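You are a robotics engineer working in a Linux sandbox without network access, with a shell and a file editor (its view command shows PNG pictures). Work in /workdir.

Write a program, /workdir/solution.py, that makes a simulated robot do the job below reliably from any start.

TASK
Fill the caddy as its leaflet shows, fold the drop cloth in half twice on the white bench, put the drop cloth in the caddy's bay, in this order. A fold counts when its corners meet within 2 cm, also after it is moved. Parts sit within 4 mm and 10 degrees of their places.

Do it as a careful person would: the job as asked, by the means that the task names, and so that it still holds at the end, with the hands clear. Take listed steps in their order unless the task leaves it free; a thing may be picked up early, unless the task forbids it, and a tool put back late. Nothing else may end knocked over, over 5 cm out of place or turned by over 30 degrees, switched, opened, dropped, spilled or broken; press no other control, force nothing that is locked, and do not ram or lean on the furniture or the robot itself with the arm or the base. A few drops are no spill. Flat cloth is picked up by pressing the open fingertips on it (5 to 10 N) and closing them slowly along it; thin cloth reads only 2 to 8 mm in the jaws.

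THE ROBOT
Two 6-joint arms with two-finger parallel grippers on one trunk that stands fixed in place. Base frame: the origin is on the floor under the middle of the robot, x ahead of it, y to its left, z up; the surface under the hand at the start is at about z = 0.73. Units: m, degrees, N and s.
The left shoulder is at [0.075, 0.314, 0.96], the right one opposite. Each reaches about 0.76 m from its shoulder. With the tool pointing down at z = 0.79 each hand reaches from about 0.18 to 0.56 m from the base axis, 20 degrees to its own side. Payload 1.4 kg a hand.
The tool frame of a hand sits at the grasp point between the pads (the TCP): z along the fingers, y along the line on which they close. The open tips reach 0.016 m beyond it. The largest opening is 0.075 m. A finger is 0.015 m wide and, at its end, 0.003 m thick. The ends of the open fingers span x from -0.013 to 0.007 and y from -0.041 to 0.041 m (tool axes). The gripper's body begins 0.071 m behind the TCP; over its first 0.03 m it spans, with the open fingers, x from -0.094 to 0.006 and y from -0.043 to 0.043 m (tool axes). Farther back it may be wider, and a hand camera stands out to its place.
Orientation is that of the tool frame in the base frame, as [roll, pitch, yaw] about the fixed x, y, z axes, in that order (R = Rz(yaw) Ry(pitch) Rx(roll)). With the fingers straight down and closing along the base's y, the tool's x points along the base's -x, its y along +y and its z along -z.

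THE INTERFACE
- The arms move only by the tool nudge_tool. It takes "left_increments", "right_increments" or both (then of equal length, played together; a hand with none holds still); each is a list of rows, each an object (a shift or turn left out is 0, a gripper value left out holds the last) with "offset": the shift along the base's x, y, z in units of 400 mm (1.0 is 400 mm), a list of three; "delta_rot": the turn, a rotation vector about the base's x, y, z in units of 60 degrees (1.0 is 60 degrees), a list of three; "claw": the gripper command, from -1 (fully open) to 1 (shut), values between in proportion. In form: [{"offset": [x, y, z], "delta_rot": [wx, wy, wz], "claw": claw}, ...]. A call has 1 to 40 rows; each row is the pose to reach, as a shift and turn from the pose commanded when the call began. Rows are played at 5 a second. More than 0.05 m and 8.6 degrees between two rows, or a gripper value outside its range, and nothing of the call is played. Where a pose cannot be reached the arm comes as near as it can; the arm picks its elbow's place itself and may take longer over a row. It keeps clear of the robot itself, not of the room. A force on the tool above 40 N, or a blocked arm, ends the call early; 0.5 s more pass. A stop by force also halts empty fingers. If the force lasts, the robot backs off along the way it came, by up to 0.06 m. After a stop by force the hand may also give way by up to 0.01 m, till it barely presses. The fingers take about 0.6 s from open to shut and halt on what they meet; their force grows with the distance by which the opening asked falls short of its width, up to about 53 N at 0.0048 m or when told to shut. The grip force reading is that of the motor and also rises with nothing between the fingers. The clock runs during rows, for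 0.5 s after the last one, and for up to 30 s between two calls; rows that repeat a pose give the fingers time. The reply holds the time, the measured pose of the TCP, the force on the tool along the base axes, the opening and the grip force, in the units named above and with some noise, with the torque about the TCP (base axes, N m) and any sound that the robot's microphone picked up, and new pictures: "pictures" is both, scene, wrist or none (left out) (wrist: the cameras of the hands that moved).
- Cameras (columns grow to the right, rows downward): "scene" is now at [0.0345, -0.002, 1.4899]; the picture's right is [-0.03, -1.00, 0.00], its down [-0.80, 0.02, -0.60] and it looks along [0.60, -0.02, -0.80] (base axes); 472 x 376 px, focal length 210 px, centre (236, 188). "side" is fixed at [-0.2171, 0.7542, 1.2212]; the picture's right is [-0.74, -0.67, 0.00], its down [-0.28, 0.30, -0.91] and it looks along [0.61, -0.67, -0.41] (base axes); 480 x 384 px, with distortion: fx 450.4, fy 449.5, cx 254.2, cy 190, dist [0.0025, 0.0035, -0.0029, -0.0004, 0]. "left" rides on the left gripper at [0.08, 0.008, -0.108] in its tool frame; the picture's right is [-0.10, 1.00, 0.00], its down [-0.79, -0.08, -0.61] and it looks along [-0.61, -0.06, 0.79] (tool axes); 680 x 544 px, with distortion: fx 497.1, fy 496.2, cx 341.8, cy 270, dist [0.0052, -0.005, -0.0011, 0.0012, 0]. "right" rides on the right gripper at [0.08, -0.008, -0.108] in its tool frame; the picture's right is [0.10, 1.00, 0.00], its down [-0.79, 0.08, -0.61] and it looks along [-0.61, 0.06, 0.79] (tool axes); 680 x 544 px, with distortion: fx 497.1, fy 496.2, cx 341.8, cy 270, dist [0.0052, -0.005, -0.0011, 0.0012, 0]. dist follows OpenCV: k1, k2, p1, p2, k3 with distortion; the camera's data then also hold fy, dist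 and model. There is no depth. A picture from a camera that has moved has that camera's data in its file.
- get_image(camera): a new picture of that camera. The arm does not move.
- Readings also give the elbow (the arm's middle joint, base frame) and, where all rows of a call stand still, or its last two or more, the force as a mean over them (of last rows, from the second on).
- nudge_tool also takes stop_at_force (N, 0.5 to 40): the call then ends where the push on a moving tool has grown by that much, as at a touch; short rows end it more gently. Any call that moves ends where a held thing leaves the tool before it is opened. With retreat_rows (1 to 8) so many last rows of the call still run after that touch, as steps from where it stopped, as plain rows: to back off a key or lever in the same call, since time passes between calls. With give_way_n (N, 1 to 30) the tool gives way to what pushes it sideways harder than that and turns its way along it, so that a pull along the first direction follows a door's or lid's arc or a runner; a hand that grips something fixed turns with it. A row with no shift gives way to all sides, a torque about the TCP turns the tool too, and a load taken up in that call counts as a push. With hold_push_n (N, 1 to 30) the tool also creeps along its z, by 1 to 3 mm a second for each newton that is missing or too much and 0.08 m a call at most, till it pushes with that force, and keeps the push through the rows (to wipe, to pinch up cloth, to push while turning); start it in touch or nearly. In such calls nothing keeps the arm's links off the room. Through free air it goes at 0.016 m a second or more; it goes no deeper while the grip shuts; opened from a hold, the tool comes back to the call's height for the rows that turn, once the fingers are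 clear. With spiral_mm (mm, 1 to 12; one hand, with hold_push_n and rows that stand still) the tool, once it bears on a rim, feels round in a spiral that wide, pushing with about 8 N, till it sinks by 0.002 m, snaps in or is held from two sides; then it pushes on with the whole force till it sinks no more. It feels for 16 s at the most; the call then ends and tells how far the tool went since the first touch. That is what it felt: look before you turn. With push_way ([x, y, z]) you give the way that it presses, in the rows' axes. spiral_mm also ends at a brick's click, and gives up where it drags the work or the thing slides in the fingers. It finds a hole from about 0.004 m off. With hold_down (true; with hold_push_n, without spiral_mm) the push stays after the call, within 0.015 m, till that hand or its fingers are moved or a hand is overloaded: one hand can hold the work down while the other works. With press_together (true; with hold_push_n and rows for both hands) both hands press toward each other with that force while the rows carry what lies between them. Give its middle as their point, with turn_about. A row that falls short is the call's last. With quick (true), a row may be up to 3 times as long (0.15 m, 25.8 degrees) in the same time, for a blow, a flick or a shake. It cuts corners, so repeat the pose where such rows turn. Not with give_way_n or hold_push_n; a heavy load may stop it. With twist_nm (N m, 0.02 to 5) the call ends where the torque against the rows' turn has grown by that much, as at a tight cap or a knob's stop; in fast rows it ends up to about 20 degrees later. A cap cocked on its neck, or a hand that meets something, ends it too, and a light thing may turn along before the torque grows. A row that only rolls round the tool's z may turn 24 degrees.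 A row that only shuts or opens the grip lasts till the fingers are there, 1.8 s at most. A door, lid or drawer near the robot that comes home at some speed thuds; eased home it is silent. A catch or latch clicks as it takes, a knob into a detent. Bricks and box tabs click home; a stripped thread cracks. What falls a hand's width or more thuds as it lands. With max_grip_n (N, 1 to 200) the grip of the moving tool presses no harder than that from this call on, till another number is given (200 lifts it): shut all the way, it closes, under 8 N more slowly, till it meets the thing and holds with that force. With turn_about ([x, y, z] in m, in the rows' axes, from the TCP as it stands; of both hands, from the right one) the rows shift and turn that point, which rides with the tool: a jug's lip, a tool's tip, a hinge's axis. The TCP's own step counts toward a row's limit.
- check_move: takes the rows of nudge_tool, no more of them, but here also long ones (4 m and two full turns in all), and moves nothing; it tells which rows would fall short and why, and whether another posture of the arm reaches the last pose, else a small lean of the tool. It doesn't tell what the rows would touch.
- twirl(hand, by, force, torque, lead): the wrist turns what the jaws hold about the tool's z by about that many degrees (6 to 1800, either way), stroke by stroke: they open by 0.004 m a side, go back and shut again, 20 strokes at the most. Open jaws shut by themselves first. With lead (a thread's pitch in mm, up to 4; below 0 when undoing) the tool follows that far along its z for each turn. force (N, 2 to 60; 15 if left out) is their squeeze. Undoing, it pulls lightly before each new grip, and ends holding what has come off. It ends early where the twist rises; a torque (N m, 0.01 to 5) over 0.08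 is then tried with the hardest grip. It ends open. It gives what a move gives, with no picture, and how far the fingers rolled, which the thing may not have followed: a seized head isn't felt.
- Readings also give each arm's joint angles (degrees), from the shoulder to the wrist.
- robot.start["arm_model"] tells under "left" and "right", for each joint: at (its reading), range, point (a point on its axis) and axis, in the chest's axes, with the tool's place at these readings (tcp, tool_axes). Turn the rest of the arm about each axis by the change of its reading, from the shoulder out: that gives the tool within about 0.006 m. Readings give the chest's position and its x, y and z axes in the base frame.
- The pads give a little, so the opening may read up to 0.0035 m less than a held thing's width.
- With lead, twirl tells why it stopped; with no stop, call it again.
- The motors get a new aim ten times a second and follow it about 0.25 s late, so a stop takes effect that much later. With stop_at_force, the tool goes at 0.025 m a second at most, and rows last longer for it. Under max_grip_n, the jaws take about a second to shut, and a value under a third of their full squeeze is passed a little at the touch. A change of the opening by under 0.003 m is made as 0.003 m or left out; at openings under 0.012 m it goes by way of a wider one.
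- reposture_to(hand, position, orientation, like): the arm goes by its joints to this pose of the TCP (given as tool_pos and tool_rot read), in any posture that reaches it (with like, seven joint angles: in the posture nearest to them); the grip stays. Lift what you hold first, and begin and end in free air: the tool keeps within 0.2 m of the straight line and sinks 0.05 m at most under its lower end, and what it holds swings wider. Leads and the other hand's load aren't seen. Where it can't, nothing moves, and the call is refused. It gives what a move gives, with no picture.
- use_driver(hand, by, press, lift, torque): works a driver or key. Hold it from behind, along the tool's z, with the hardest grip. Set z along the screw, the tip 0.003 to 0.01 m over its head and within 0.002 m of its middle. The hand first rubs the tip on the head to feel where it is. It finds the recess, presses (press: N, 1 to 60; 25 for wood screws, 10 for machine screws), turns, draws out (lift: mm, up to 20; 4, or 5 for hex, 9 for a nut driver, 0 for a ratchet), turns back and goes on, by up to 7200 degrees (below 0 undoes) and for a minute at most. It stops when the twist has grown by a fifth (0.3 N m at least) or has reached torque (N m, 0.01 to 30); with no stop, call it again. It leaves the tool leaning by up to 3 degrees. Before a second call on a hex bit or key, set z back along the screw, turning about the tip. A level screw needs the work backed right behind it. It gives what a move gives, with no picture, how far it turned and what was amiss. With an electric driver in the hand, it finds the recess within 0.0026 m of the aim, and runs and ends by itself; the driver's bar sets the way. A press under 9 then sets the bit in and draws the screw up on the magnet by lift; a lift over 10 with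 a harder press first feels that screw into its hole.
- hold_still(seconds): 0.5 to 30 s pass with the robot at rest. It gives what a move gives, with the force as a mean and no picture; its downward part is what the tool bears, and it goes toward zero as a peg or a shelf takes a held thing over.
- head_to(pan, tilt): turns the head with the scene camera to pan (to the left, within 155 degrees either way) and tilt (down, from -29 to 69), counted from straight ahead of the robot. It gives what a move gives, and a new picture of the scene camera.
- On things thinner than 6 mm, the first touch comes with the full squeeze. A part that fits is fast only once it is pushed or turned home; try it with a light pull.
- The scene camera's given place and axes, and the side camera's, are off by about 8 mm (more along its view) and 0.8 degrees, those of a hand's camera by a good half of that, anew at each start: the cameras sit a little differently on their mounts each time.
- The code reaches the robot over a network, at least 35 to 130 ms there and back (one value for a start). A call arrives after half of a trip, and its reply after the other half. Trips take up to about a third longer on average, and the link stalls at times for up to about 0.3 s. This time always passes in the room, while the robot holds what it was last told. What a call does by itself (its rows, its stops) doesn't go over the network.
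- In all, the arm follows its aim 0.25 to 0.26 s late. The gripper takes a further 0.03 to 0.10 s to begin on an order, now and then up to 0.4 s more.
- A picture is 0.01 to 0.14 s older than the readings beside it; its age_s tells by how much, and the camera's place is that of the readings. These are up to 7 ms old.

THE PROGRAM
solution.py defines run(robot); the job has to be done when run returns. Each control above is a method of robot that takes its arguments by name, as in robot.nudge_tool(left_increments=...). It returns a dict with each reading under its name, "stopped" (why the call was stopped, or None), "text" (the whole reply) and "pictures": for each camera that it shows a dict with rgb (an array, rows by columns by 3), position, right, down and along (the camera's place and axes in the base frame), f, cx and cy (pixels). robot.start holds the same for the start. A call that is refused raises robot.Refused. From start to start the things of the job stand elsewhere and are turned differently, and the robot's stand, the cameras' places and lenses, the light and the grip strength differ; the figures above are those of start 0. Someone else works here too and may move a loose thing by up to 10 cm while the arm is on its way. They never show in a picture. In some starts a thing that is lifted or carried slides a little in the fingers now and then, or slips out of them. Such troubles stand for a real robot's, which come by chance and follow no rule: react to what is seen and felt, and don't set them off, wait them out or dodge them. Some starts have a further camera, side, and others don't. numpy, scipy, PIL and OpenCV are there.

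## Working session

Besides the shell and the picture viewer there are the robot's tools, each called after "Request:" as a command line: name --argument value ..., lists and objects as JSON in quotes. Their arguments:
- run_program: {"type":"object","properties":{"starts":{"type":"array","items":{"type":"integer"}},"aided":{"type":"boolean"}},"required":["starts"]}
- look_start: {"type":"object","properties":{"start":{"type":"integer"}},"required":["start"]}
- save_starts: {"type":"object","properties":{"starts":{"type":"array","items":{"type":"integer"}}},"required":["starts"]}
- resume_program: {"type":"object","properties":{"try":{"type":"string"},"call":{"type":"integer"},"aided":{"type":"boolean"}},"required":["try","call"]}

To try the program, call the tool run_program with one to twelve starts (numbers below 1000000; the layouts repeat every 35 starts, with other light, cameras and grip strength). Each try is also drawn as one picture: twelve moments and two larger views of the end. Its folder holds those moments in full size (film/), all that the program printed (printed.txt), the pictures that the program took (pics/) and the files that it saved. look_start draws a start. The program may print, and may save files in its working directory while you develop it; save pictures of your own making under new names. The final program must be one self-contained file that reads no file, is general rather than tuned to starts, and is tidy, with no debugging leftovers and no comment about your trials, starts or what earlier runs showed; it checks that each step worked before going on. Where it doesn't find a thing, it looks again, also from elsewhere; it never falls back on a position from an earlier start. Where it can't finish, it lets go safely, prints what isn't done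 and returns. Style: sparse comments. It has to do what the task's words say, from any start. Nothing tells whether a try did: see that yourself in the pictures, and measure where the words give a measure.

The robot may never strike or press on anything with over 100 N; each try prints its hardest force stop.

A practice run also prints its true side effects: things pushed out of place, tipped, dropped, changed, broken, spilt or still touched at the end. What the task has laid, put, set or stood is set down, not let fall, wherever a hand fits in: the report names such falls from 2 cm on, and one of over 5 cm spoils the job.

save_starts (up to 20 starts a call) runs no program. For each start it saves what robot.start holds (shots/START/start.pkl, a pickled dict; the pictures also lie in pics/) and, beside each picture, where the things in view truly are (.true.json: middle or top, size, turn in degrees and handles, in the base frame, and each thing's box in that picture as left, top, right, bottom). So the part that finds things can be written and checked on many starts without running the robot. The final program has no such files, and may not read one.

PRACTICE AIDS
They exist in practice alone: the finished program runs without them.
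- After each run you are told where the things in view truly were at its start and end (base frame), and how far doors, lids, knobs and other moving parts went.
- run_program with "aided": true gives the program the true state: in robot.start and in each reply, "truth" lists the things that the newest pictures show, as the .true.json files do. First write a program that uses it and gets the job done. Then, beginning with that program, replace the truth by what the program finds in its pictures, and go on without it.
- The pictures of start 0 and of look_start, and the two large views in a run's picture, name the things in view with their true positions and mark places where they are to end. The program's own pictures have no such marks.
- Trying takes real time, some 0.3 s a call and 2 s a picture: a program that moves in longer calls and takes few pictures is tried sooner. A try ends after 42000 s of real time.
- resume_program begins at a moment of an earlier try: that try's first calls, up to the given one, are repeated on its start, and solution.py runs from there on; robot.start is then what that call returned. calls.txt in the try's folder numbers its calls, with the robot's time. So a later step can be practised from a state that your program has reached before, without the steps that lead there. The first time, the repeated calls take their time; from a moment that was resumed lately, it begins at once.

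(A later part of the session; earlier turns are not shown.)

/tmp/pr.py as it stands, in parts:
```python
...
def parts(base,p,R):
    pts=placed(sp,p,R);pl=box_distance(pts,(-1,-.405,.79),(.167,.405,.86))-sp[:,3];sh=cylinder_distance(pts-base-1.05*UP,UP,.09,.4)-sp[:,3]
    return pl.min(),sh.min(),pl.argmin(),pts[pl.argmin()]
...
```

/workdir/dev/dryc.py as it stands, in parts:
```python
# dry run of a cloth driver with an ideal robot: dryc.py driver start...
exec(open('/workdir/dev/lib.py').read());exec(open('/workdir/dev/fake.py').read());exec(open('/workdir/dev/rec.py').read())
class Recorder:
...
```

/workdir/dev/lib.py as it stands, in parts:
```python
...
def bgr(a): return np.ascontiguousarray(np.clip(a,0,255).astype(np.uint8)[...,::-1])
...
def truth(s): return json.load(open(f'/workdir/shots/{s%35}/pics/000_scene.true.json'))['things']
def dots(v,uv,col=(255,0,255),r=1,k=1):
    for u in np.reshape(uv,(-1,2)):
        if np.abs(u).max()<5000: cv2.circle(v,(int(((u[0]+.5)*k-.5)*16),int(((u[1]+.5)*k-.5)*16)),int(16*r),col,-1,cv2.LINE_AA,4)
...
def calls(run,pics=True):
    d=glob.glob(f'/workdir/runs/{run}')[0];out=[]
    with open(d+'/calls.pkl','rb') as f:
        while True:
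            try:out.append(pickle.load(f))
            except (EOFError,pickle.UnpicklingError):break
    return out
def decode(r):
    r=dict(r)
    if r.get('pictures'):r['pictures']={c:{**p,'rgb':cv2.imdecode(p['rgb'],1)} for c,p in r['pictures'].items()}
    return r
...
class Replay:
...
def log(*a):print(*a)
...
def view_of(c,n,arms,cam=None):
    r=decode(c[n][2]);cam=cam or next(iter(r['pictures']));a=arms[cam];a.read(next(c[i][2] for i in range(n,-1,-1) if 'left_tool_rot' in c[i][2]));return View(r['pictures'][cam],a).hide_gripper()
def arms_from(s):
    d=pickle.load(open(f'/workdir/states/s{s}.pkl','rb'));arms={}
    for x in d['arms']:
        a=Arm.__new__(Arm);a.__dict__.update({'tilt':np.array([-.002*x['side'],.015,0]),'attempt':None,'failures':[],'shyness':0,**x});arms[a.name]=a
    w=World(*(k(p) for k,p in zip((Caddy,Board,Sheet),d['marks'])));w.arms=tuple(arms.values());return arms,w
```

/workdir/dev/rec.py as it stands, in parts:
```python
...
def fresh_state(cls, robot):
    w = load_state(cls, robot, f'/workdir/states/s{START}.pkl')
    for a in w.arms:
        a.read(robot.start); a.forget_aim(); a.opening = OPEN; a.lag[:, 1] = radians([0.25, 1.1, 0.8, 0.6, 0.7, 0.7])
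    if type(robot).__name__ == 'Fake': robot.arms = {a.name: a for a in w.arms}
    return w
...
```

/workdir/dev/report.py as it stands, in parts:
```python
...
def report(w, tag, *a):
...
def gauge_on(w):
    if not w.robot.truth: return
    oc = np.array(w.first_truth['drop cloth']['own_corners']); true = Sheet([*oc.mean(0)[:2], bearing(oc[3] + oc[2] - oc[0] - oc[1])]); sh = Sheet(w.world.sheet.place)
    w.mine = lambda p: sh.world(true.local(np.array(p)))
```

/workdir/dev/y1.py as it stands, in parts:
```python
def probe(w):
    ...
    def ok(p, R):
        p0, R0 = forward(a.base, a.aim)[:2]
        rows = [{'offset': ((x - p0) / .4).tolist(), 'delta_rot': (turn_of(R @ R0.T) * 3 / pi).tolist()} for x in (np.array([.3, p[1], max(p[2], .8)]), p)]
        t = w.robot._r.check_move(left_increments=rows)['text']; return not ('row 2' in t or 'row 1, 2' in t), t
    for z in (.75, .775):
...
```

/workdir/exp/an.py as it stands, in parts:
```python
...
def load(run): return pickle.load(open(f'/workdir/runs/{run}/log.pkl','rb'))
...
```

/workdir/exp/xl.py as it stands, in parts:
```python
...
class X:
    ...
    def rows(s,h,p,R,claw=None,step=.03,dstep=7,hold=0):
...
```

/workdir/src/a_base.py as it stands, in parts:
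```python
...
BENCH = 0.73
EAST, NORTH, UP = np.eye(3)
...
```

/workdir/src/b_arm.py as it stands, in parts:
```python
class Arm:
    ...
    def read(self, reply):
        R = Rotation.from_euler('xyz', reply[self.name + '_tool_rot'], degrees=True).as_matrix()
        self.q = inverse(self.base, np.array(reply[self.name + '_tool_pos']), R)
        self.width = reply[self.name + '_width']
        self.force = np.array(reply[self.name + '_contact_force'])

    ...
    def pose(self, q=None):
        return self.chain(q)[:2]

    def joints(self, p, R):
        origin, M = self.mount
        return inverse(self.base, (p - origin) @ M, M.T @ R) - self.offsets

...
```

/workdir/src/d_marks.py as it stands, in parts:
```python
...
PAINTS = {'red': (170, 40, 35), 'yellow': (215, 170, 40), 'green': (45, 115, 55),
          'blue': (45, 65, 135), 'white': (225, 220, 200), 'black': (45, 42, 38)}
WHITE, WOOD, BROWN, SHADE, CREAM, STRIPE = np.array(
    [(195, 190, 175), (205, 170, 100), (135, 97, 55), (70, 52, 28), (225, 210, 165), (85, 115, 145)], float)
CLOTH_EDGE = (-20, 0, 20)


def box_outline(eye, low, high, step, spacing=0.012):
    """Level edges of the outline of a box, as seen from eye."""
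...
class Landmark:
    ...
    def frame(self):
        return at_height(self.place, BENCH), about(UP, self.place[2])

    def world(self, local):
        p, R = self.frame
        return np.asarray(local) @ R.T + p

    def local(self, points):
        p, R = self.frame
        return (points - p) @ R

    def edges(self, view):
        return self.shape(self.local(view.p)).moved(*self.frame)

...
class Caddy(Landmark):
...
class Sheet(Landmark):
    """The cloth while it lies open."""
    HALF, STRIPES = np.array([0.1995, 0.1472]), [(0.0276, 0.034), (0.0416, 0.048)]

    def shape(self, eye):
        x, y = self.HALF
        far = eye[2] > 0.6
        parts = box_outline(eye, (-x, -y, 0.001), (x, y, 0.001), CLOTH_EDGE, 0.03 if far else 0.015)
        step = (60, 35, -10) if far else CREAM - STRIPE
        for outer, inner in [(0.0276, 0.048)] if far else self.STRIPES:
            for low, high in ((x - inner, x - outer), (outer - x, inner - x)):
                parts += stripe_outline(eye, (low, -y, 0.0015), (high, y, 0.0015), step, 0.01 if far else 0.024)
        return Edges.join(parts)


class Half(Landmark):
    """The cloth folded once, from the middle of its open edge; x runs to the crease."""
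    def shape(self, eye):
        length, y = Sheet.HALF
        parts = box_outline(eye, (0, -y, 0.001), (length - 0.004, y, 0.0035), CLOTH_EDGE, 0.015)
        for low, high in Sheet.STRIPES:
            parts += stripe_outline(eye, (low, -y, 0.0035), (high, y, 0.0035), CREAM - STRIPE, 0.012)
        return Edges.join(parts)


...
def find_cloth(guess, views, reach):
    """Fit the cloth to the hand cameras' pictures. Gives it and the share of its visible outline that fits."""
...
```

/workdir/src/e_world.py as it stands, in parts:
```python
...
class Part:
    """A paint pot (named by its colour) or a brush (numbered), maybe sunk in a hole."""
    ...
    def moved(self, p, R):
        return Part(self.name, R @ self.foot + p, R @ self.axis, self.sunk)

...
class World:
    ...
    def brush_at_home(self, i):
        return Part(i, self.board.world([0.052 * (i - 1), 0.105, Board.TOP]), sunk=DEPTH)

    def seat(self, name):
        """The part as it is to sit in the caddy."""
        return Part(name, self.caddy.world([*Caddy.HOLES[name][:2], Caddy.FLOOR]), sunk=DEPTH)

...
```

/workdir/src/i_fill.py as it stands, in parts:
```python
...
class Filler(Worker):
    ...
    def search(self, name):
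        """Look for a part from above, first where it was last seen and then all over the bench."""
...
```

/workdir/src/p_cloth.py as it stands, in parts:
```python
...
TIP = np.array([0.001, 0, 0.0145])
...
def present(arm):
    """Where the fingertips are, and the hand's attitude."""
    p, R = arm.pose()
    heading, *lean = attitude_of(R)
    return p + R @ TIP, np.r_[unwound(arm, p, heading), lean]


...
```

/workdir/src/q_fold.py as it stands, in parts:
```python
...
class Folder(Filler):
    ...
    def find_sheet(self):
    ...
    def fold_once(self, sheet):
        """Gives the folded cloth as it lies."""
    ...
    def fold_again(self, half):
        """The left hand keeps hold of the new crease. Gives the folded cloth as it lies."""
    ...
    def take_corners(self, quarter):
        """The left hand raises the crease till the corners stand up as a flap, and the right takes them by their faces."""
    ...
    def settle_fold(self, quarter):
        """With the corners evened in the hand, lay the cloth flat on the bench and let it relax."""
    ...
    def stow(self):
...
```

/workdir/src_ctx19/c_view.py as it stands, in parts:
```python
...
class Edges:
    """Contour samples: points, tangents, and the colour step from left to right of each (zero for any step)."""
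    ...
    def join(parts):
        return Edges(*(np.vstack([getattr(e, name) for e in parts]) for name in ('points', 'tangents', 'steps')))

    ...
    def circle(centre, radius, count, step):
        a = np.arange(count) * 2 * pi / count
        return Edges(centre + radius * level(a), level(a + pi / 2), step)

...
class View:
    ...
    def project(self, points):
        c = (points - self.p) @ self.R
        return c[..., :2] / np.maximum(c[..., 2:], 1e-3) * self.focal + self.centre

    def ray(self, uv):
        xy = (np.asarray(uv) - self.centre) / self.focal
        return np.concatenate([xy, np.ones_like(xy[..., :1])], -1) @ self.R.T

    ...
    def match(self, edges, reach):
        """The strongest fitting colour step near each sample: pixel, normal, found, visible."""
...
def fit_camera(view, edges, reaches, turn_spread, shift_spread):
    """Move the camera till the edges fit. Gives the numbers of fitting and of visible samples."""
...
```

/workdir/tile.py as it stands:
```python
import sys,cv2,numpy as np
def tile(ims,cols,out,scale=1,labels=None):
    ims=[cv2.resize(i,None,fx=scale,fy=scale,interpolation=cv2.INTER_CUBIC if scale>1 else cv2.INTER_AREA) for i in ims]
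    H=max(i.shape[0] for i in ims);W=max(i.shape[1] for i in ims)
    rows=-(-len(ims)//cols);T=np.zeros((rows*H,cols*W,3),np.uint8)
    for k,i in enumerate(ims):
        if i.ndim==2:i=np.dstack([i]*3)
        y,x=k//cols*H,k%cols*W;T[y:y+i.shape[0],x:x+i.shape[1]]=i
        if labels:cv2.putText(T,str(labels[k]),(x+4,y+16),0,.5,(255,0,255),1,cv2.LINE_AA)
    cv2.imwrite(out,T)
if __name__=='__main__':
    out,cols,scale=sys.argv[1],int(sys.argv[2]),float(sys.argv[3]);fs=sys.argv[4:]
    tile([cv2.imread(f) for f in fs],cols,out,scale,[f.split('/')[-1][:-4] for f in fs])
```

View /tmp/s.png

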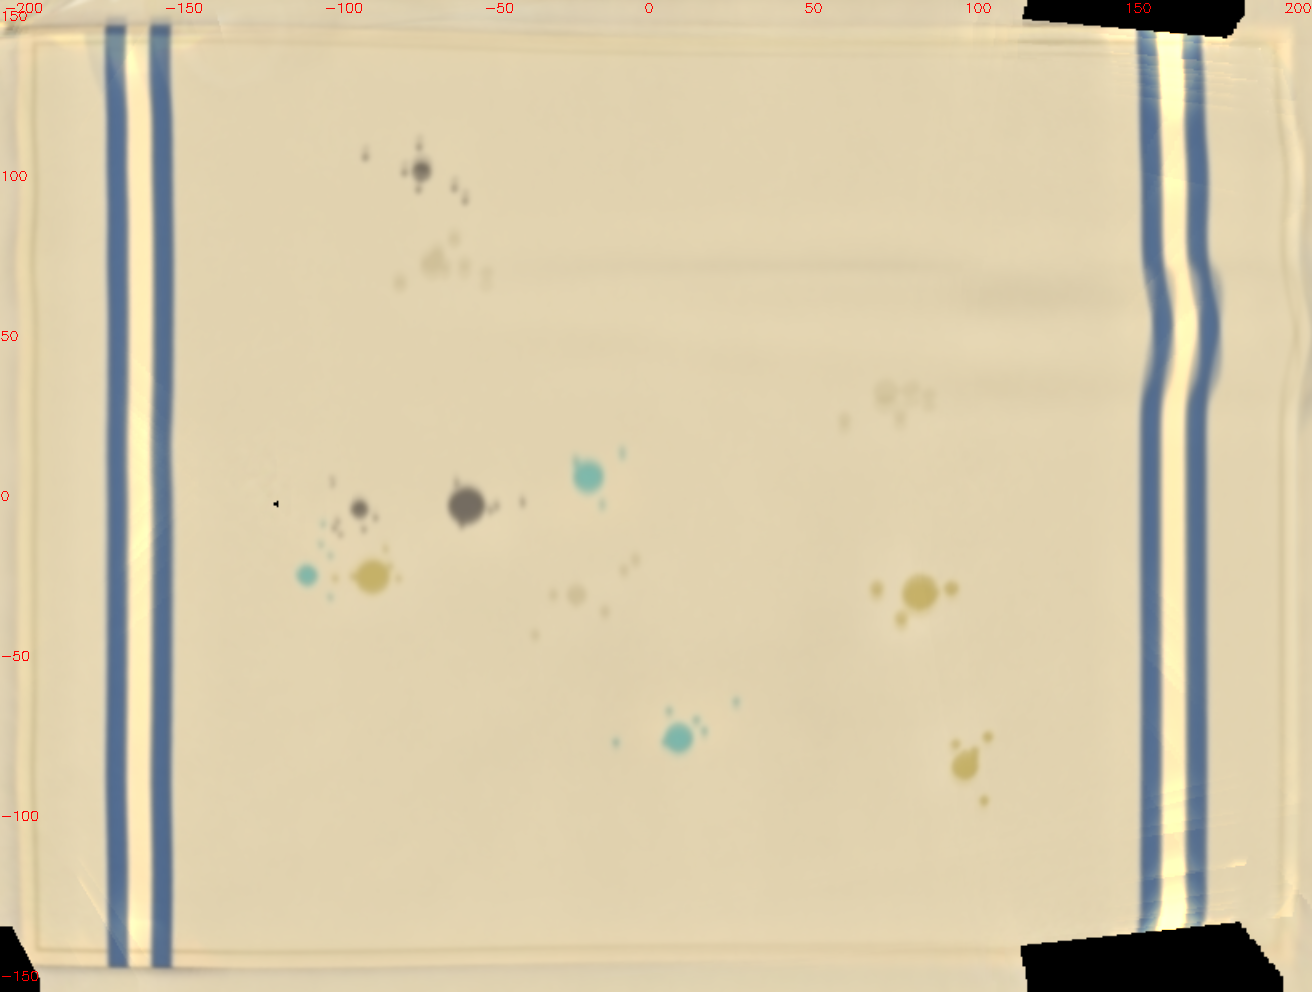

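```bash
cd /workdir; tail -12 runs/030_start13/log.txt | cut -c1-200; cat > /tmp/a.py <<'EOF'
exec(open('/workdir/dev/lib.py').read())
mean,keep=pickle.load(open('/tmp/print.pkl','rb'))
guess=[(-73,102.3,2.8),(-108.8,-24.5,3.2),(-88.4,-25,5.2),(-92.5,-3.7,2.6),(-59,-2.8,5.7),(-21,6.2,4.8),(7.2,-75.6,4.6),(82.8,-30,5.4),(96.5,-84,4.2)]
X,Y=np.meshgrid(np.arange(820)*.5-205,155-np.arange(620)*.5)
def cen(im,x,y,r):
    d=1-im[...,[0,2]].min(2).astype(float);m=np.hypot(X-x,Y-y)<r+2.5;peak=d[np.hypot(X-x,Y-y)<r*.5].mean();k=m&(d>peak/2)
    return X[k].mean(),Y[k].mean(),np.sqrt(k.sum()*.25/pi),im[np.hypot(X-x,Y-y)<r*.5].mean(0)
for g in guess:
    per={c:np.array([cen(im,*g)[:2] for (s,cam),(im,seen) in keep.items() if cam==c and seen[np.hypot(X-g[0],Y-g[1])<8].all()]) for c in ('left','right')}
    x,y,r,col=cen(mean,*g);print('%.1f %.1f r %.1f'%(x,y,r),(col*CREAM).round(),*[(c,len(p),np.median(p,0).round(1),p.std(0).round(1)) for c,p in per.items() if len(p)])
C=calls('030_start13')
for i in range(len(C)-5,len(C)):
    r=C[i][2];print(i,C[i][0],r.get('time'),r.get('stopped'),r.get('right_tool_pos'),r.get('right_tool_rot'),r.get('right_joint angles'),(r.get('text') or '')[:300].replace('\n',' '))
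EOF
OMP_NUM_THREADS=1 python /tmp/a.py
```

```text
                                                                                                          ~~~~~~^^
  File "solution.py", line 2217, in stow
    goal = self.lay(*(Quarter([*caddy.world([0.065 * side, 0.055 - 0.09 * side, 0])[:2], caddy.place[2] + side * pi / 2], Caddy.FLOOR)
                      for side in (1, -1)))
  File "solution.py", line 2202, in lay
    self.carry(poses, ((3, 0.5), (7, 0.5), (11, 0.35)))
    ~~~~~~~~~~^^^^^^^^^^^^^^^^^^^^^^^^^^^^^^^^^^^^^^^^^
  File "solution.py", line 2084, in carry
    raise Blocked('the hands were stopped with the cloth')
<run_path>.Blocked: the hands were stopped with the cloth

real 3518 sim 210
-73.5 101.9 r 3.0 [129. 119.  97.] ('left', 11, array([-73.6, 101.3]), array([0.2, 1.2])) ('right', 11, array([-73.5, 102.3]), array([0.4, 0.3]))
-109.3 -24.6 r 3.1 [136. 184. 158.] ('left', 1, array([-109.2,  -25.2]), array([0., 0.])) ('right', 5, array([-109.3,  -24.4]), array([0.1, 0.1]))
-88.8 -24.9 r 5.2 [198. 178.  99.] ('left', 10, array([-88.8, -25.6]), array([0.2, 1.3])) ('right', 11, array([-89. , -24.7]), array([0.2, 0.1]))
-92.8 -3.9 r 2.6 [131. 121.  98.] ('left', 8, array([-92.8,  -4.7]), array([0.2, 1.1])) ('right', 6, array([-93. ,  -3.6]), array([0.2, 0.2]))
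-59.5 -2.8 r 5.7 [117. 109.  92.] ('left', 11, array([-59.5,  -3.7]), array([0.2, 1.3])) ('right', 11, array([-59.4,  -2.5]), array([0.3, 0.2]))
-21.5 6.5 r 4.8 [129. 185. 161.] ('left', 11, array([-21.6,   5.4]), array([0.2, 1.3])) ('right', 11, array([-21.6,   6.9]), array([0.3, 0.3]))
6.8 -75.5 r 4.4 [127. 183. 161.] ('left', 11, array([  6.7, -76.4]), array([0.4, 1. ])) ('right', 11, array([  6.7, -75.2]), array([0.2, 0.4]))
82.4 -30.2 r 5.4 [198. 177.  99.] ('left', 2, array([ 82.4, -31.5]), array([0.2, 0.4])) ('right', 11, array([ 82.5, -29.8]), array([0.2, 0.6]))
96.6 -83.8 r 4.4 [198. 178. 100.] ('right', 11, array([ 96.7, -83.4]), array([0.2, 0.6]))
84 nudge_tool 191.7 None [0.4402, 0.0864, 1.036] [-146.8, -1.0, -53.4] [52.9, 37.6, 0.0, 50.5, 60.0, 99.6, -76.7] time: 191.7 left_tool_pos: [0.1597, 0.61, 0.9915] left_tool_rot: [-179.3, 7.3, -109.6] left_contact_force: [0.5, 1.0, -2.4] left_mean force: [0.52, 0.17, -1.5] left_wrist_torque: [0.03, -0.07, 0.0] left_width: 0.0238 left_grip_force: 0.1 left_joint angles: [-72.4, 14.8, 0.0, 84.3, 73.6, 89.0, -2.0] 
85 get_image None None None None None taken
86 nudge_tool 200.4 None [0.437, -0.1043, 1.062] [153.6, 12.8, 167.7] [18.1, 22.4, 0.0, 62.8, 70.5, 73.6, 31.0] time: 200.4 left_tool_pos: [0.1594, 0.6103, 0.9922] left_tool_rot: [-179.3, 7.4, -109.5] left_contact_force: [0.5, 0.2, -1.5] left_wrist_torque: [0.02, -0.07, 0.06] left_width: 0.0238 left_grip_force: 0.1 left_joint angles: [-72.4, 14.8, 0.0, 84.2, 73.6, 89.0, -2.0] left_elbow: [0.0863, 0.383, 1.214
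87 nudge_tool 209.0 None [0.4311, -0.2985, 0.969] [-162.4, -25.2, 49.8] [-18.4, 22.3, 0.0, 90.1, 76.2, 60.7, 105.6] time: 209.0 left_tool_pos: [0.1593, 0.6105, 0.9927] left_tool_rot: [-179.3, 7.5, -109.5] left_contact_force: [0.5, 0.8, -1.3] left_wrist_torque: [-0.01, -0.07, 0.03] left_width: 0.0238 left_grip_force: 0.1 left_joint angles: [-72.5, 14.7, 0.0, 84.2, 73.6, 89.1, -2.0] left_elbow: [0.0863, 0.383, 1.21
88 nudge_tool 209.7 None [0.4311, -0.2985, 0.9689] [-162.4, -25.2, 49.8] [-18.4, 22.3, 0.0, 90.1, 76.2, 60.7, 105.6] time: 209.7 left_tool_pos: [0.1595, 0.6105, 0.9927] left_tool_rot: [-179.3, 7.5, -109.5] left_contact_force: [0.6, 0.3, -1.0] left_mean force: [0.44, 0.61, -1.3] left_wrist_torque: [0.05, -0.1, 0.03] left_width: 0.0238 left_grip_force: 0.1 left_joint angles: [-72.5, 14.7, 0.0, 84.2, 73.6, 89.1, -2.0
```

```bash
cd /workdir; grep -E "GAPS|>>" runs/030_start13/log.txt | tail -7 | cut -c1-200; python - <<'EOF'
exec(open('/workdir/dev/lib.py').read())
C=calls('030_start13')
for i in (87,88):
    k=C[i][1];r=C[i][2];rows=k['right_increments'];print(i,len(rows),[np.round(np.array(x['offset'])*400).tolist() for x in rows[::5]+rows[-1:]]);print([l for l in r['text'].split('\n') if not l.startswith(('left','right_','time','chest','head'))])
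EOF
```

```text
   >> 75 t179 carried 11 w [23.8,5.0] 19 [[-8,2,3],[-4,-1,5],[4,-3,-1],[8,3,-8]] z 12
   >> 78 t183 bench  w [23.8,16.0] 21 [[-6,3,2],[-6,-1,4],[2,-4,0],[11,2,-8]] z 10
   >> 81 t185 corners again w [23.8,4.0] 21 [[6,0,-18],[9,-3,-21],[15,-1,-14],[16,-1,-2]]
   GAPS 0.003  6/16 0/7 -6/4 -17/19
   GAPS 0.002  6/15 13/29 8/13 8/27
   GAPS cost 0.83
   >> 84 t192 carried 3 w [23.8,3.7] 20 [[-6,2,3],[-4,0,7],[2,-3,0],[7,1,-10]] z 291
87 40 [[0.0, -5.0, 1.0], [-0.0, -32.0, 3.0], [-11.0, -60.0, 2.0], [-14.0, -89.0, 4.0], [-18.0, -117.0, 6.0], [-19.0, -147.0, 8.0], [-15.0, -179.0, 10.0], [-5.0, -191.0, -72.0], [-0.0, -192.0, -111.0]]
["right joints allow a turn about the tool's z of: [10.0, -230.0]"]
88 1 [[0.0, 0.0, 0.0], [0.0, 0.0, 0.0]]
["right joints allow a turn about the tool's z of: [10.0, -230.0]"]
```

```bash
cd /workdir; cat > dev/replay21.py <<'EOF'
exec(open('/workdir/dev/lib.py').read())
_log=log
src=open('/workdir/dev/rec.py').read();exec(src)
START=int(sys.argv[2]);log=lambda *a:None
exec(open('/workdir/dev/report.py').read())
R=Replay(f'{sys.argv[1]}_start{START}');w=fresh_state(Folder,R);w.first_truth=dict(R.truth);gauge_on(w)
w.world.parts = {('seat', name): w.world.seat(name) for name in Caddy.HOLES} | {i: w.world.brush_at_home(i) for i in range(3)}
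for c in PAINTS:
    t = w.robot.truth.get(c + ' paint pot')
    if t: w.world.parts[c] = Part(c, w.mine(t['centre']) - [0, 0, .022])
try:
    quarter = w.fold_again(w.fold_once(w.find_sheet())); w.take_corners(quarter); w.settle_fold(quarter); w.stow()
except Trouble as e:
    tb=e.__traceback__
    while tb.tb_next: tb=tb.tb_next
    L=tb.tb_frame.f_locals;a=w.right;p,Rr=L['poses'][a]
    print(L['last'],L['first'],a.pose()[0]);print(p);print(np.degrees(a.joints(p,Rr)).round());print(np.degrees(a.q).round(1),np.degrees(a.aim).round(1),np.degrees(a.lag).round(1).T)
EOF
OMP_NUM_THREADS=1 python dev/replay21.py 030 13
```

```text
7 4 [ 0.4326 -0.2874  0.9689]
[[ 0.3853  0.0707  0.7548]
 [ 0.4066  0.0828  0.8519]
 [ 0.428   0.095   0.9488]
 [ 0.4496  0.1072  1.0455]
 [ 0.4317 -0.0161  1.0488]
 [ 0.4122 -0.1404  1.0463]
 [ 0.3907 -0.2638  1.0474]
 [ 0.3927 -0.2636  0.9573]
 [ 0.4171 -0.2905  0.928 ]
 [ 0.4535 -0.3316  0.8689]
 [ 0.4893 -0.3723  0.8042]
 [ 0.5138 -0.3983  0.761 ]]
[[ 61.  50.  28. -37. -25. -71.]
 [ 58.  34.  18.  -5. -19. -73.]
 [ 55.  30.  -6.  28. -14. -75.]
 [ 52.  48. -63.  73.  -9. -77.]
 [ 34.  30. -38.  69.   7.  -4.]
 [  8.  13.  -8.  67.  23.  57.]
 [-18.   4.   6.  79.  33. 109.]
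 [-16.  13.  15.  70.  29. 109.]
 [-18.  22.   7.  71.  24. 109.]
 [-20.  39.  -6.  72.  20. 109.]
 [-22.  55. -22.  72.  15. 109.]
 [-22.  69. -41.  78.   7. 109.]]
[-18.4  22.3   0.   76.2  29.3 105.6] [-16.2  24.6  -6.1  80.8  29.  108.1] [[ 0.9  3.2 -8.6  6.9  0.2  2.3]
 [ 1.1  0.7  2.   2.   0.4  0.1]]
```

```bash
cd /workdir; python - <<'EOF'
import re
p='src/d_marks.py';s=open(p).read()
s=s.replace('''    HALF, STRIPES = np.array([0.1995, 0.1472]), [(0.0276, 0.034), (0.0416, 0.048)]
''','''    HALF, STRIPES = np.array([0.1995, 0.1472]), [(0.0276, 0.034), (0.0416, 0.048)]
    SPOTS = [(-109.3, -24.4, 3.1, TEAL), (-93, -3.6, 2.6, GREY), (-89, -24.7, 5.2, OCHRE), (-73.5, 102.3, 3, GREY),
             (-59.4, -2.5, 5.7, GREY), (-21.6, 6.9, 4.8, TEAL), (6.7, -75.2, 4.4, TEAL), (82.5, -29.8, 5.4, OCHRE), (96.7, -83.4, 4.4, OCHRE)]

    @classmethod
    def spots(cls, count, origin):
        """The first so many of the paint spots printed on the cloth."""
        return [Edges.circle(np.array([x, y, 0]) / 1000 + origin, radius / 1000, 12, CREAM - paint) for x, y, radius, paint in cls.SPOTS[:count]]
''')
s=s.replace('''CLOTH_EDGE = (-20, 0, 20)
''','''TEAL, GREY, OCHRE = (129, 184, 160), (120, 112, 94), (198, 178, 99)
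CLOTH_EDGE = (-20, 0, 20)
''')
s=s.replace('''        step = (60, 35, -10) if far else CREAM - STRIPE
''','''        parts += self.spots(0 if far else 9, 0.0015 * UP)
        step = (60, 35, -10) if far else CREAM - STRIPE
''')
s=s.replace('''        parts = box_outline(eye, (0, -y, 0.001), (length - 0.004, y, 0.0035), CLOTH_EDGE, 0.015)
''','''        parts = box_outline(eye, (0, -y, 0.001), (length - 0.004, y, 0.0035), CLOTH_EDGE, 0.015) + Sheet.spots(6, (length, 0, 0.004))
''')
s+='''

def fingertips_on(mark, view):
    """Where on the cloth a close picture shows the fingertips to be, or None."""
    mark, share = find_cloth(mark, [view], 0.009)
    fit_camera(view, mark.edges(view), (4, 3, 2), 0.008, 0.003)
    eye, axes = view.arm.eye
    return mark.local(view.p + view.R @ axes.T @ (TIP - eye)) if share > 0.4 else None
'''
open(p,'w').write(s)
EOF
cat > /tmp/a.py <<'EOF'
exec(open('/workdir/dev/lib.py').read())
import re
ims=[]
for s in (1,3,5,7,12,13,15,16,19):
    C=calls(f'030_start{s}');L=open(f'runs/030_start{s}/log.txt').read();arms,w=arms_from(s)
    m=re.search(r'>> (\d+) t\d+ located Half \[(.*?)\]',L);n=int(m[1]);half=Half([float(x) for x in m[2].split()])
    k=[i for i in range(n,len(C)) if 'left' in (C[i][2].get('pictures') or {})][:2]
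    v=view_of(C,k[0],arms,'left');new,sh=find_cloth(half,[v],.02)
    v=view_of(C,k[1],arms,'left');tip=new.local(present(arms['left'])[0]);t0=time.time();seen=fingertips_on(new,v);dt=time.time()-t0
    pr=int(re.findall(r'(\d+) pressed left',L)[1]);arms['left'].read(C[pr][2]);tp=new.local(present(arms['left'])[0])
    arms['left'].read(C[pr+1][2]);tc=new.local(present(arms['left'])[0])
    print(s,'refit',(1000*half.local(new.frame[0])[:2]).round(1),'%.2f'%sh,'believed',(1000*tip).round(1),'seen',(1000*seen).round(1),'pressed',(1000*(tp-tip+seen)).round(1),'closed',(1000*(tc-tip+seen)).round(1),'%.1fs'%dt)
    mk=find_cloth(new,[view_of(C,k[1],arms,'left')],.009)[0]
    im=bgr(v.image);dots(im,v.project(mk.edges(v).points),r=1.2);ims.append(im[100:420,110:560])
cv2.imwrite('/tmp/s.png',np.vstack([np.hstack(ims[i:i+3]) for i in (0,3,6)]))
EOF
OMP_NUM_THREADS=1 python /tmp/a.py
```

```text
1 refit [-0.4  1. ] 0.86 believed [14.4 -1.2 11.1] seen [13.  -2.2 12.2] pressed [15.9 -2.   5. ] closed [15.4 -0.3  4.9] 0.1s
3 refit [-0.4  0.9] 0.83 believed [15.3 -1.4 12.5] seen [16.4 -3.2 11.7] pressed [17.4 -2.5  2.4] closed [17.2 -1.9  2.3] 0.1s
5 refit [-0.1  0.8] 0.86 believed [11.7 -3.   9.7] seen [14.  -4.3  9. ] pressed [17.4 -1.3  2.2] closed [19.9 -0.6  3.9] 0.1s
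7 refit [-0.2 -1.2] 0.93 believed [14.9  1.9 11.8] seen [20.5  0.1 10. ] pressed [22.7 -1.4  1.1] closed [22.8 -1.   1. ] 0.1s
12 refit [-0.1 -3.2] 0.88 believed [14.4  5.4 10.8] seen [15.7  2.9 10.5] pressed [17.5  0.7  3.2] closed [17.2  0.2  3. ] 0.1s
13 refit [-0.2 -1.5] 0.93 believed [16.7  3.  11.9] seen [17.3  2.4 12. ] pressed [13.9  1.4  1.7] closed [13.5  0.   1.4] 0.1s
15 refit [-0.3 -3.3] 0.84 believed [18.2  3.7 12.5] seen [17.5  2.8 12.5] pressed [18.2  3.3  3.6] closed [18.   1.8  3.4] 0.1s
16 refit [-0.1  0.7] 0.89 believed [26.8  1.4 19.2] seen [26.  -0.  19.2] pressed [14.7 -2.   2. ] closed [14.5 -3.1  1.9] 0.1s
19 refit [-0.3 -4.1] 0.89 believed [17.1  6.  11.6] seen [18.7  3.  11.8] pressed [17.1  0.9  4.2] closed [17.4 -0.9  4.1] 0.1s
```

View /tmp/s.png

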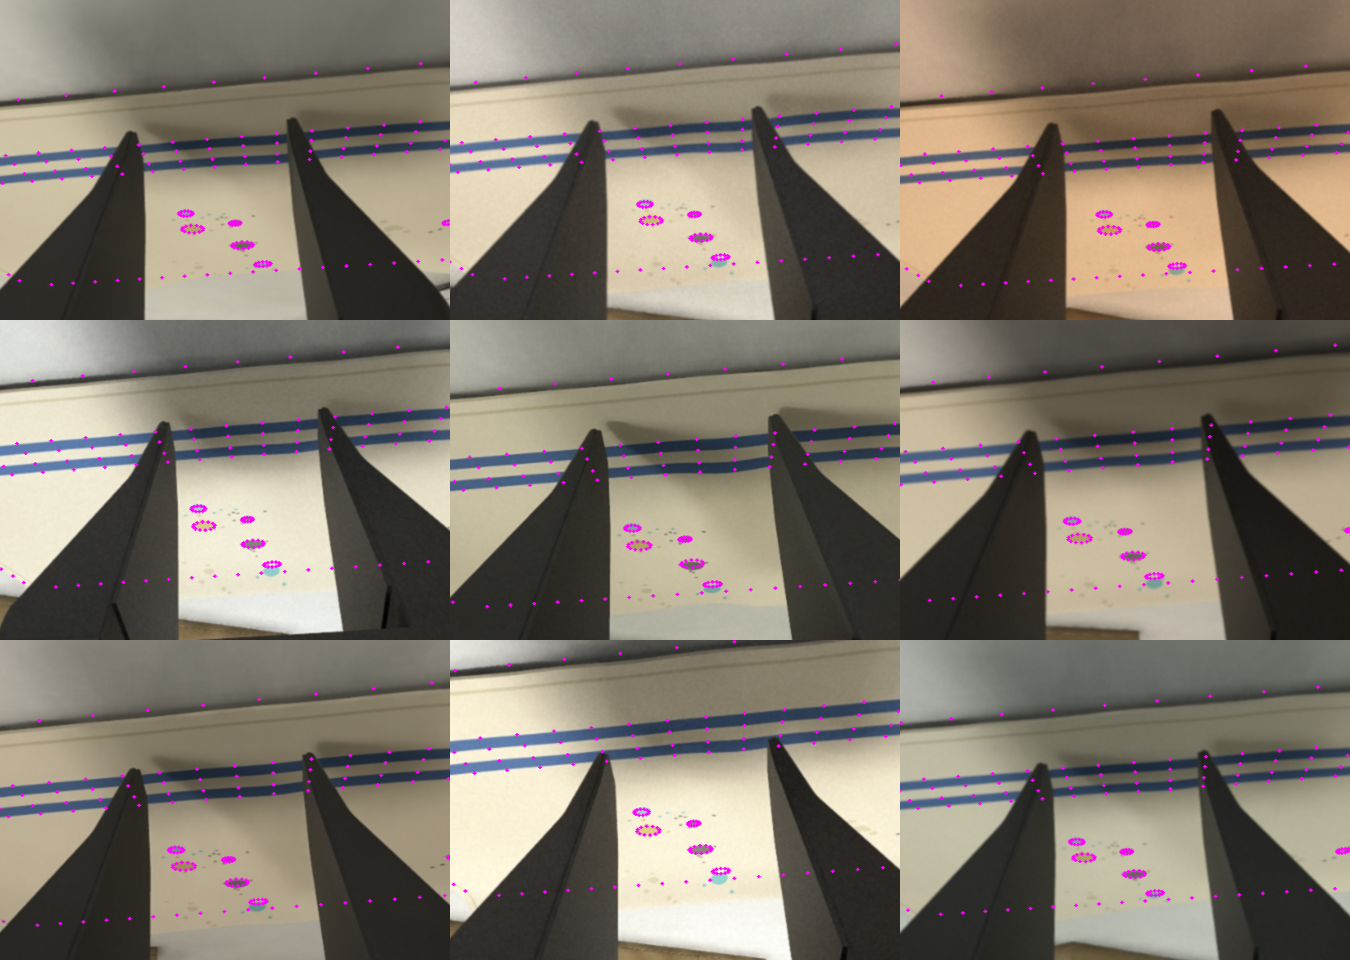

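```bash
cd /workdir; cat > /tmp/a.py <<'EOF'
exec(open('/workdir/dev/lib.py').read())
import re
for s in (5,7,16,3,13,12,15,19,1):
    C=calls(f'030_start{s}');L=open(f'runs/030_start{s}/log.txt').read();arms,w=arms_from(s);a=arms['left']
    m=re.search(r'>> (\d+) t\d+ located Half \[(.*?)\]',L);n=int(m[1]);half=Half([float(x) for x in m[2].split()])
    k=[i for i in range(n,len(C)) if 'left' in (C[i][2].get('pictures') or {})][:2]
    v=view_of(C,k[1],arms,'left');mk=find_cloth(half,[v],.012)[0];R0=v.R.copy();fit_camera(v,mk.edges(v),(4,3,2),.008,.003);dR=v.R@R0.T
    ys=np.arange(-70,71,10)/1000;E=Edges([(.034,y,.0035) for y in ys],NORTH,CREAM-STRIPE).moved(*mk.frame)
    px,nm,fd,vis=v.match(E,9);rays=v.ray(px);x0=mk.frame[1][:,0];t=((E.points-v.p)@x0)/(rays@x0);z=(v.p+rays*t[:,None])[:,2]-BENCH
    print(s,'stripe z',' '.join('%4.1f'%(1000*h) if f else '   .' for h,f in zip(z,fd)))
    for i in range(k[1]-1,k[1]+6):
        r=C[i][2]
        if 'left_tool_rot' not in r: continue
        a.read(r);p,R=a.pose();R=dR@R
        print('     ',i,'rows',len(C[i][1].get('left_increments',[])),'t %.1f'%r['time'],'tip',(1000*mk.local(present(a)[0])).round(1),'roll %.1f'%np.degrees(R[2,1]),'yaw %.1f'%np.degrees(R[:,1]@x0),'F',(a.force@mk.frame[1]).round(1),'w %.1f g %.0f'%(1000*a.width,r['left_grip_force']),(r['stopped'] or '')[:30])
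EOF
OMP_NUM_THREADS=1 python /tmp/a.py
```

```text
5 stripe z  3.5  3.5  3.5    .    .  3.4  3.4  3.4  3.7    .    .  3.4  3.5  3.6  4.1
      29 rows 1 t 64.4 tip [13.6 -3.8  9.7] roll -0.2 yaw -0.0 F [-0.1  0.1  2. ] w 44.9 g 0 
      31 rows 4 t 66.0 tip [19.1 -0.5  4. ] roll 0.4 yaw -0.0 F [-2.3 -1.1  6.7] w 44.9 g 0 
      32 rows 3 t 67.2 tip [17.  -0.8  3. ] roll 0.4 yaw -0.0 F [ 1.8  1.3 16.3] w 44.9 g 0 
      33 rows 6 t 69.9 tip [19.5 -0.1  4.7] roll 0.5 yaw -0.1 F [-0.7  0.2  1.1] w 11.6 g 0 stopped in row 5 (left hand): 
      34 rows 3 t 71.1 tip [17.5 -0.3  3.1] roll 0.6 yaw -0.1 F [ 0.6  0.1 15.8] w 11.6 g 0 
      35 rows 2 t 72.5 tip [17.3  0.9  3. ] roll 0.7 yaw -0.2 F [ 0.3  0.4 17.7] w 4.0 g 52 
7 stripe z  3.5  3.4  3.4  3.5    .  3.4  3.5  3.3  3.5  3.6    .  3.4  3.5  3.4  3.8
      28 rows 1 t 68.8 tip [18.2  0.6 11.8] roll -0.0 yaw -0.2 F [0.5 0.7 2.8] w 44.8 g 0 
      30 rows 4 t 70.2 tip [22.   0.2  5. ] roll 0.1 yaw -0.4 F [-1.9 -0.2  6.9] w 44.8 g 0 
      31 rows 3 t 71.4 tip [20.4 -0.8  3. ] roll -0.1 yaw -0.4 F [ 1.  -1.  15.2] w 44.8 g 0 
      32 rows 6 t 73.6 tip [20.5 -0.5  2.8] roll 0.0 yaw -0.5 F [-0.4 -0.  14.2] w 3.5 g 52 
      33 rows 3 t 74.7 tip [23.2  0.5  5.3] roll 0.2 yaw -0.4 F [ 1.2 -0.4  2.3] w 3.5 g 52 
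      34 rows 2 t 75.7 tip [22.6  1.3 16.1] roll 0.4 yaw -0.1 F [ 0.8 -0.7 -3.9] w 3.2 g 52 
16 stripe z  3.3  3.4  3.6  3.7  3.6  3.6  3.5  3.3  3.4  3.5  3.3  3.4  3.6  3.4  3.7
      29 rows 1 t 70.6 tip [26.5 -0.1 19.2] roll 0.1 yaw 0.1 F [ 0.9  0.2 -3.3] w 44.7 g 0 
      31 rows 6 t 72.7 tip [17.9 -2.   3.6] roll 0.3 yaw 0.0 F [-1.1  0.6  4.8] w 44.7 g 0 
      32 rows 3 t 73.9 tip [15.2 -2.   1.9] roll 0.2 yaw 0.1 F [ 1.2  0.6 12.7] w 44.7 g 0 
      33 rows 6 t 81.2 tip [15.  -3.2  1.9] roll 0.3 yaw -0.0 F [ 1.9  0.3 14. ] w 7.7 g 22 
      34 rows 3 t 82.4 tip [17.9 -2.3  4.6] roll 0.3 yaw -0.1 F [-0.2 -0.3  4.1] w 7.1 g 18 
      35 rows 2 t 84.0 tip [15.8 -1.7 13.7] roll -0.1 yaw 0.4 F [-0.4  0.2 -2.4] w 3.8 g 55 
3 stripe z  3.4  3.3  3.1    .    .  3.5  3.5  3.2  3.6    .  3.5  3.3  3.2  3.3  3.9
      29 rows 1 t 68.5 tip [15.8 -3.3 12.5] roll -0.0 yaw 0.1 F [-0.4 -0.1 -2.9] w 45.0 g 0 
      31 rows 4 t 70.2 tip [18.7 -3.2  4.6] roll 0.2 yaw 0.3 F [-0.4  0.6  4.8] w 45.0 g 0 
      32 rows 3 t 71.4 tip [16.7 -2.5  3.2] roll 0.2 yaw 0.3 F [ 1.5  0.2 12.8] w 45.0 g 0 
      33 rows 6 t 73.9 tip [16.6 -2.   3.1] roll 0.5 yaw 0.2 F [ 0.6 -0.1 13.1] w 4.2 g 58 
      34 rows 3 t 75.1 tip [18.9 -1.1  4.7] roll 0.5 yaw 0.1 F [-1.4 -0.7 -0.3] w 4.2 g 58 
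      35 rows 2 t 76.2 tip [18.8 -1.6 16.4] roll 0.3 yaw -0.0 F [-0.4  0.7 -3.7] w 4.2 g 58 
13 stripe z  3.5  3.4  3.4  3.5    .  3.5  3.5  3.4  3.7  3.6    .  3.5  3.4  3.4  3.8
      29 rows 1 t 66.2 tip [18.1  1.7 11.9] roll 0.5 yaw -1.0 F [-0.5 -0.1 -4.8] w 44.7 g 0 
      31 rows 4 t 67.7 tip [16.7  1.1  3.1] roll 0.2 yaw -1.2 F [-0.7 -0.7  5.3] w 44.7 g 0 
      32 rows 3 t 68.8 tip [14.7  0.6  1.5] roll 0.3 yaw -1.3 F [-0.4 -0.5 14.1] w 44.7 g 0 
      33 rows 6 t 75.6 tip [14.3 -0.7  1.2] roll -0.1 yaw -1.2 F [-1.2 -1.9 15.4] w 6.3 g 12 
      34 rows 3 t 76.7 tip [16.8  0.   3.3] roll -0.1 yaw -1.2 F [-1.3 -1.3  3.4] w 6.0 g 11 
      35 rows 2 t 78.2 tip [17.7  0.2 12.9] roll 0.3 yaw -1.0 F [ 0.8 -0.3 -4.2] w 4.0 g 50 
12 stripe z  3.4  3.4  3.4  3.4    .  3.4  3.2  3.3  3.8  3.7    .  3.4  3.4  3.3  3.6
      29 rows 1 t 62.6 tip [15.4  3.2 10.8] roll 0.3 yaw -0.4 F [ 4.6  0.4 -2.5] w 45.0 g 0 
      31 rows 4 t 64.0 tip [19.9  0.8  5. ] roll 0.1 yaw -0.1 F [-1.4 -0.2  5.9] w 45.0 g 0 
      32 rows 3 t 65.2 tip [17.2  1.   3.5] roll 0.3 yaw -0.0 F [ 1.2 -0.1 11.9] w 45.0 g 0 
      33 rows 6 t 72.8 tip [16.9  0.5  3.2] roll 0.0 yaw -0.0 F [-0.8  0.4 13. ] w 6.2 g 6 
      34 rows 3 t 74.4 tip [20.   1.4  5.6] roll -0.1 yaw -0.1 F [-1.2  0.1  1.1] w 2.8 g 53 
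      35 rows 2 t 75.4 tip [24.   1.9 17.7] roll 0.1 yaw -0.1 F [-1.   0.5 -3.8] w 2.8 g 53 
15 stripe z  3.5  3.4  3.4  3.4    .  3.3  3.3  3.3  3.7  3.8    .  3.3  3.3  3.3  3.7
      29 rows 1 t 65.8 tip [18.   2.5 12.5] roll 0.0 yaw 0.1 F [-4.7 -1.5  1.4] w 44.8 g 0 
      31 rows 4 t 67.4 tip [20.8  2.9  5.4] roll 0.2 yaw 0.1 F [-1.4  0.3  5.9] w 44.8 g 0 
      32 rows 3 t 68.7 tip [18.7  3.   3.5] roll 0.3 yaw 0.1 F [-0.7  0.9 12.6] w 44.8 g 0 
      33 rows 6 t 70.7 tip [18.5  1.5  3.4] roll 0.1 yaw 0.2 F [ 0.2  0.3 12.5] w 2.3 g 46 
      34 rows 3 t 71.9 tip [20.5  2.2  5.4] roll -0.1 yaw 0.2 F [0.9 0.5 2. ] w 2.3 g 46 
      35 rows 2 t 73.0 tip [19.8  4.8 15.4] roll 0.4 yaw -0.2 F [ 2.2  0.8 -2.7] w 2.3 g 45 
19 stripe z  3.5  3.3  3.3  3.3    .  3.3  3.3  3.4  3.6  3.7    .  3.3  3.3  3.5  3.8
      29 rows 1 t 66.9 tip [19.5  3.3 11.6] roll 0.4 yaw -0.3 F [-0.2 -1.2  1.5] w 45.1 g 0 
      31 rows 4 t 68.5 tip [19.8  1.3  5.6] roll 0.3 yaw -0.4 F [-1.8  0.2  6.6] w 45.1 g 0 
      32 rows 3 t 69.8 tip [18.   1.2  4. ] roll 0.3 yaw -0.4 F [ 0.6  0.8 13.4] w 45.1 g 0 
      33 rows 6 t 72.0 tip [18.3 -0.6  4. ] roll 0.2 yaw -0.4 F [-0.3  0.4 13.3] w 2.4 g 58 
      34 rows 3 t 73.2 tip [20.7 -0.7  5.9] roll -0.0 yaw -0.4 F [1.7 0.4 2. ] w 2.2 g 58 
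      35 rows 2 t 74.3 tip [21.7  2.3 16.7] roll 0.5 yaw -0.0 F [ 3.4  0.6 -2.6] w 2.2 g 57 
1 stripe z  3.5  3.4  3.3    .    .  3.2  3.2  3.3  3.7    .    .  3.3  3.2  3.3  3.6
      28 rows 1 t 62.5 tip [15.3 -2.2 11.1] roll -0.2 yaw 0.5 F [ 0.9 -0.7 -3.4] w 44.8 g 0 
      30 rows 4 t 64.1 tip [20.  -1.7  5.6] roll 0.1 yaw 0.1 F [-1.8  0.4  5.5] w 44.8 g 0 
      31 rows 3 t 65.3 tip [18.2 -2.   3.8] roll 0.0 yaw 0.0 F [ 1.   0.2 12.1] w 44.8 g 0 
      32 rows 6 t 68.3 tip [17.7 -0.3  3.8] roll 0.5 yaw -0.2 F [ 1.  -1.4 12.4] w 2.2 g 49 
      33 rows 3 t 69.6 tip [20.9  0.1  5.9] roll 0.6 yaw -0.1 F [-1.5 -0.1  3. ] w 2.2 g 49 
      34 rows 2 t 70.6 tip [17.6 -1.  12.2] roll 0.1 yaw -0.0 F [-0.9  0.8 -3.4] w 2.2 g 49 
```

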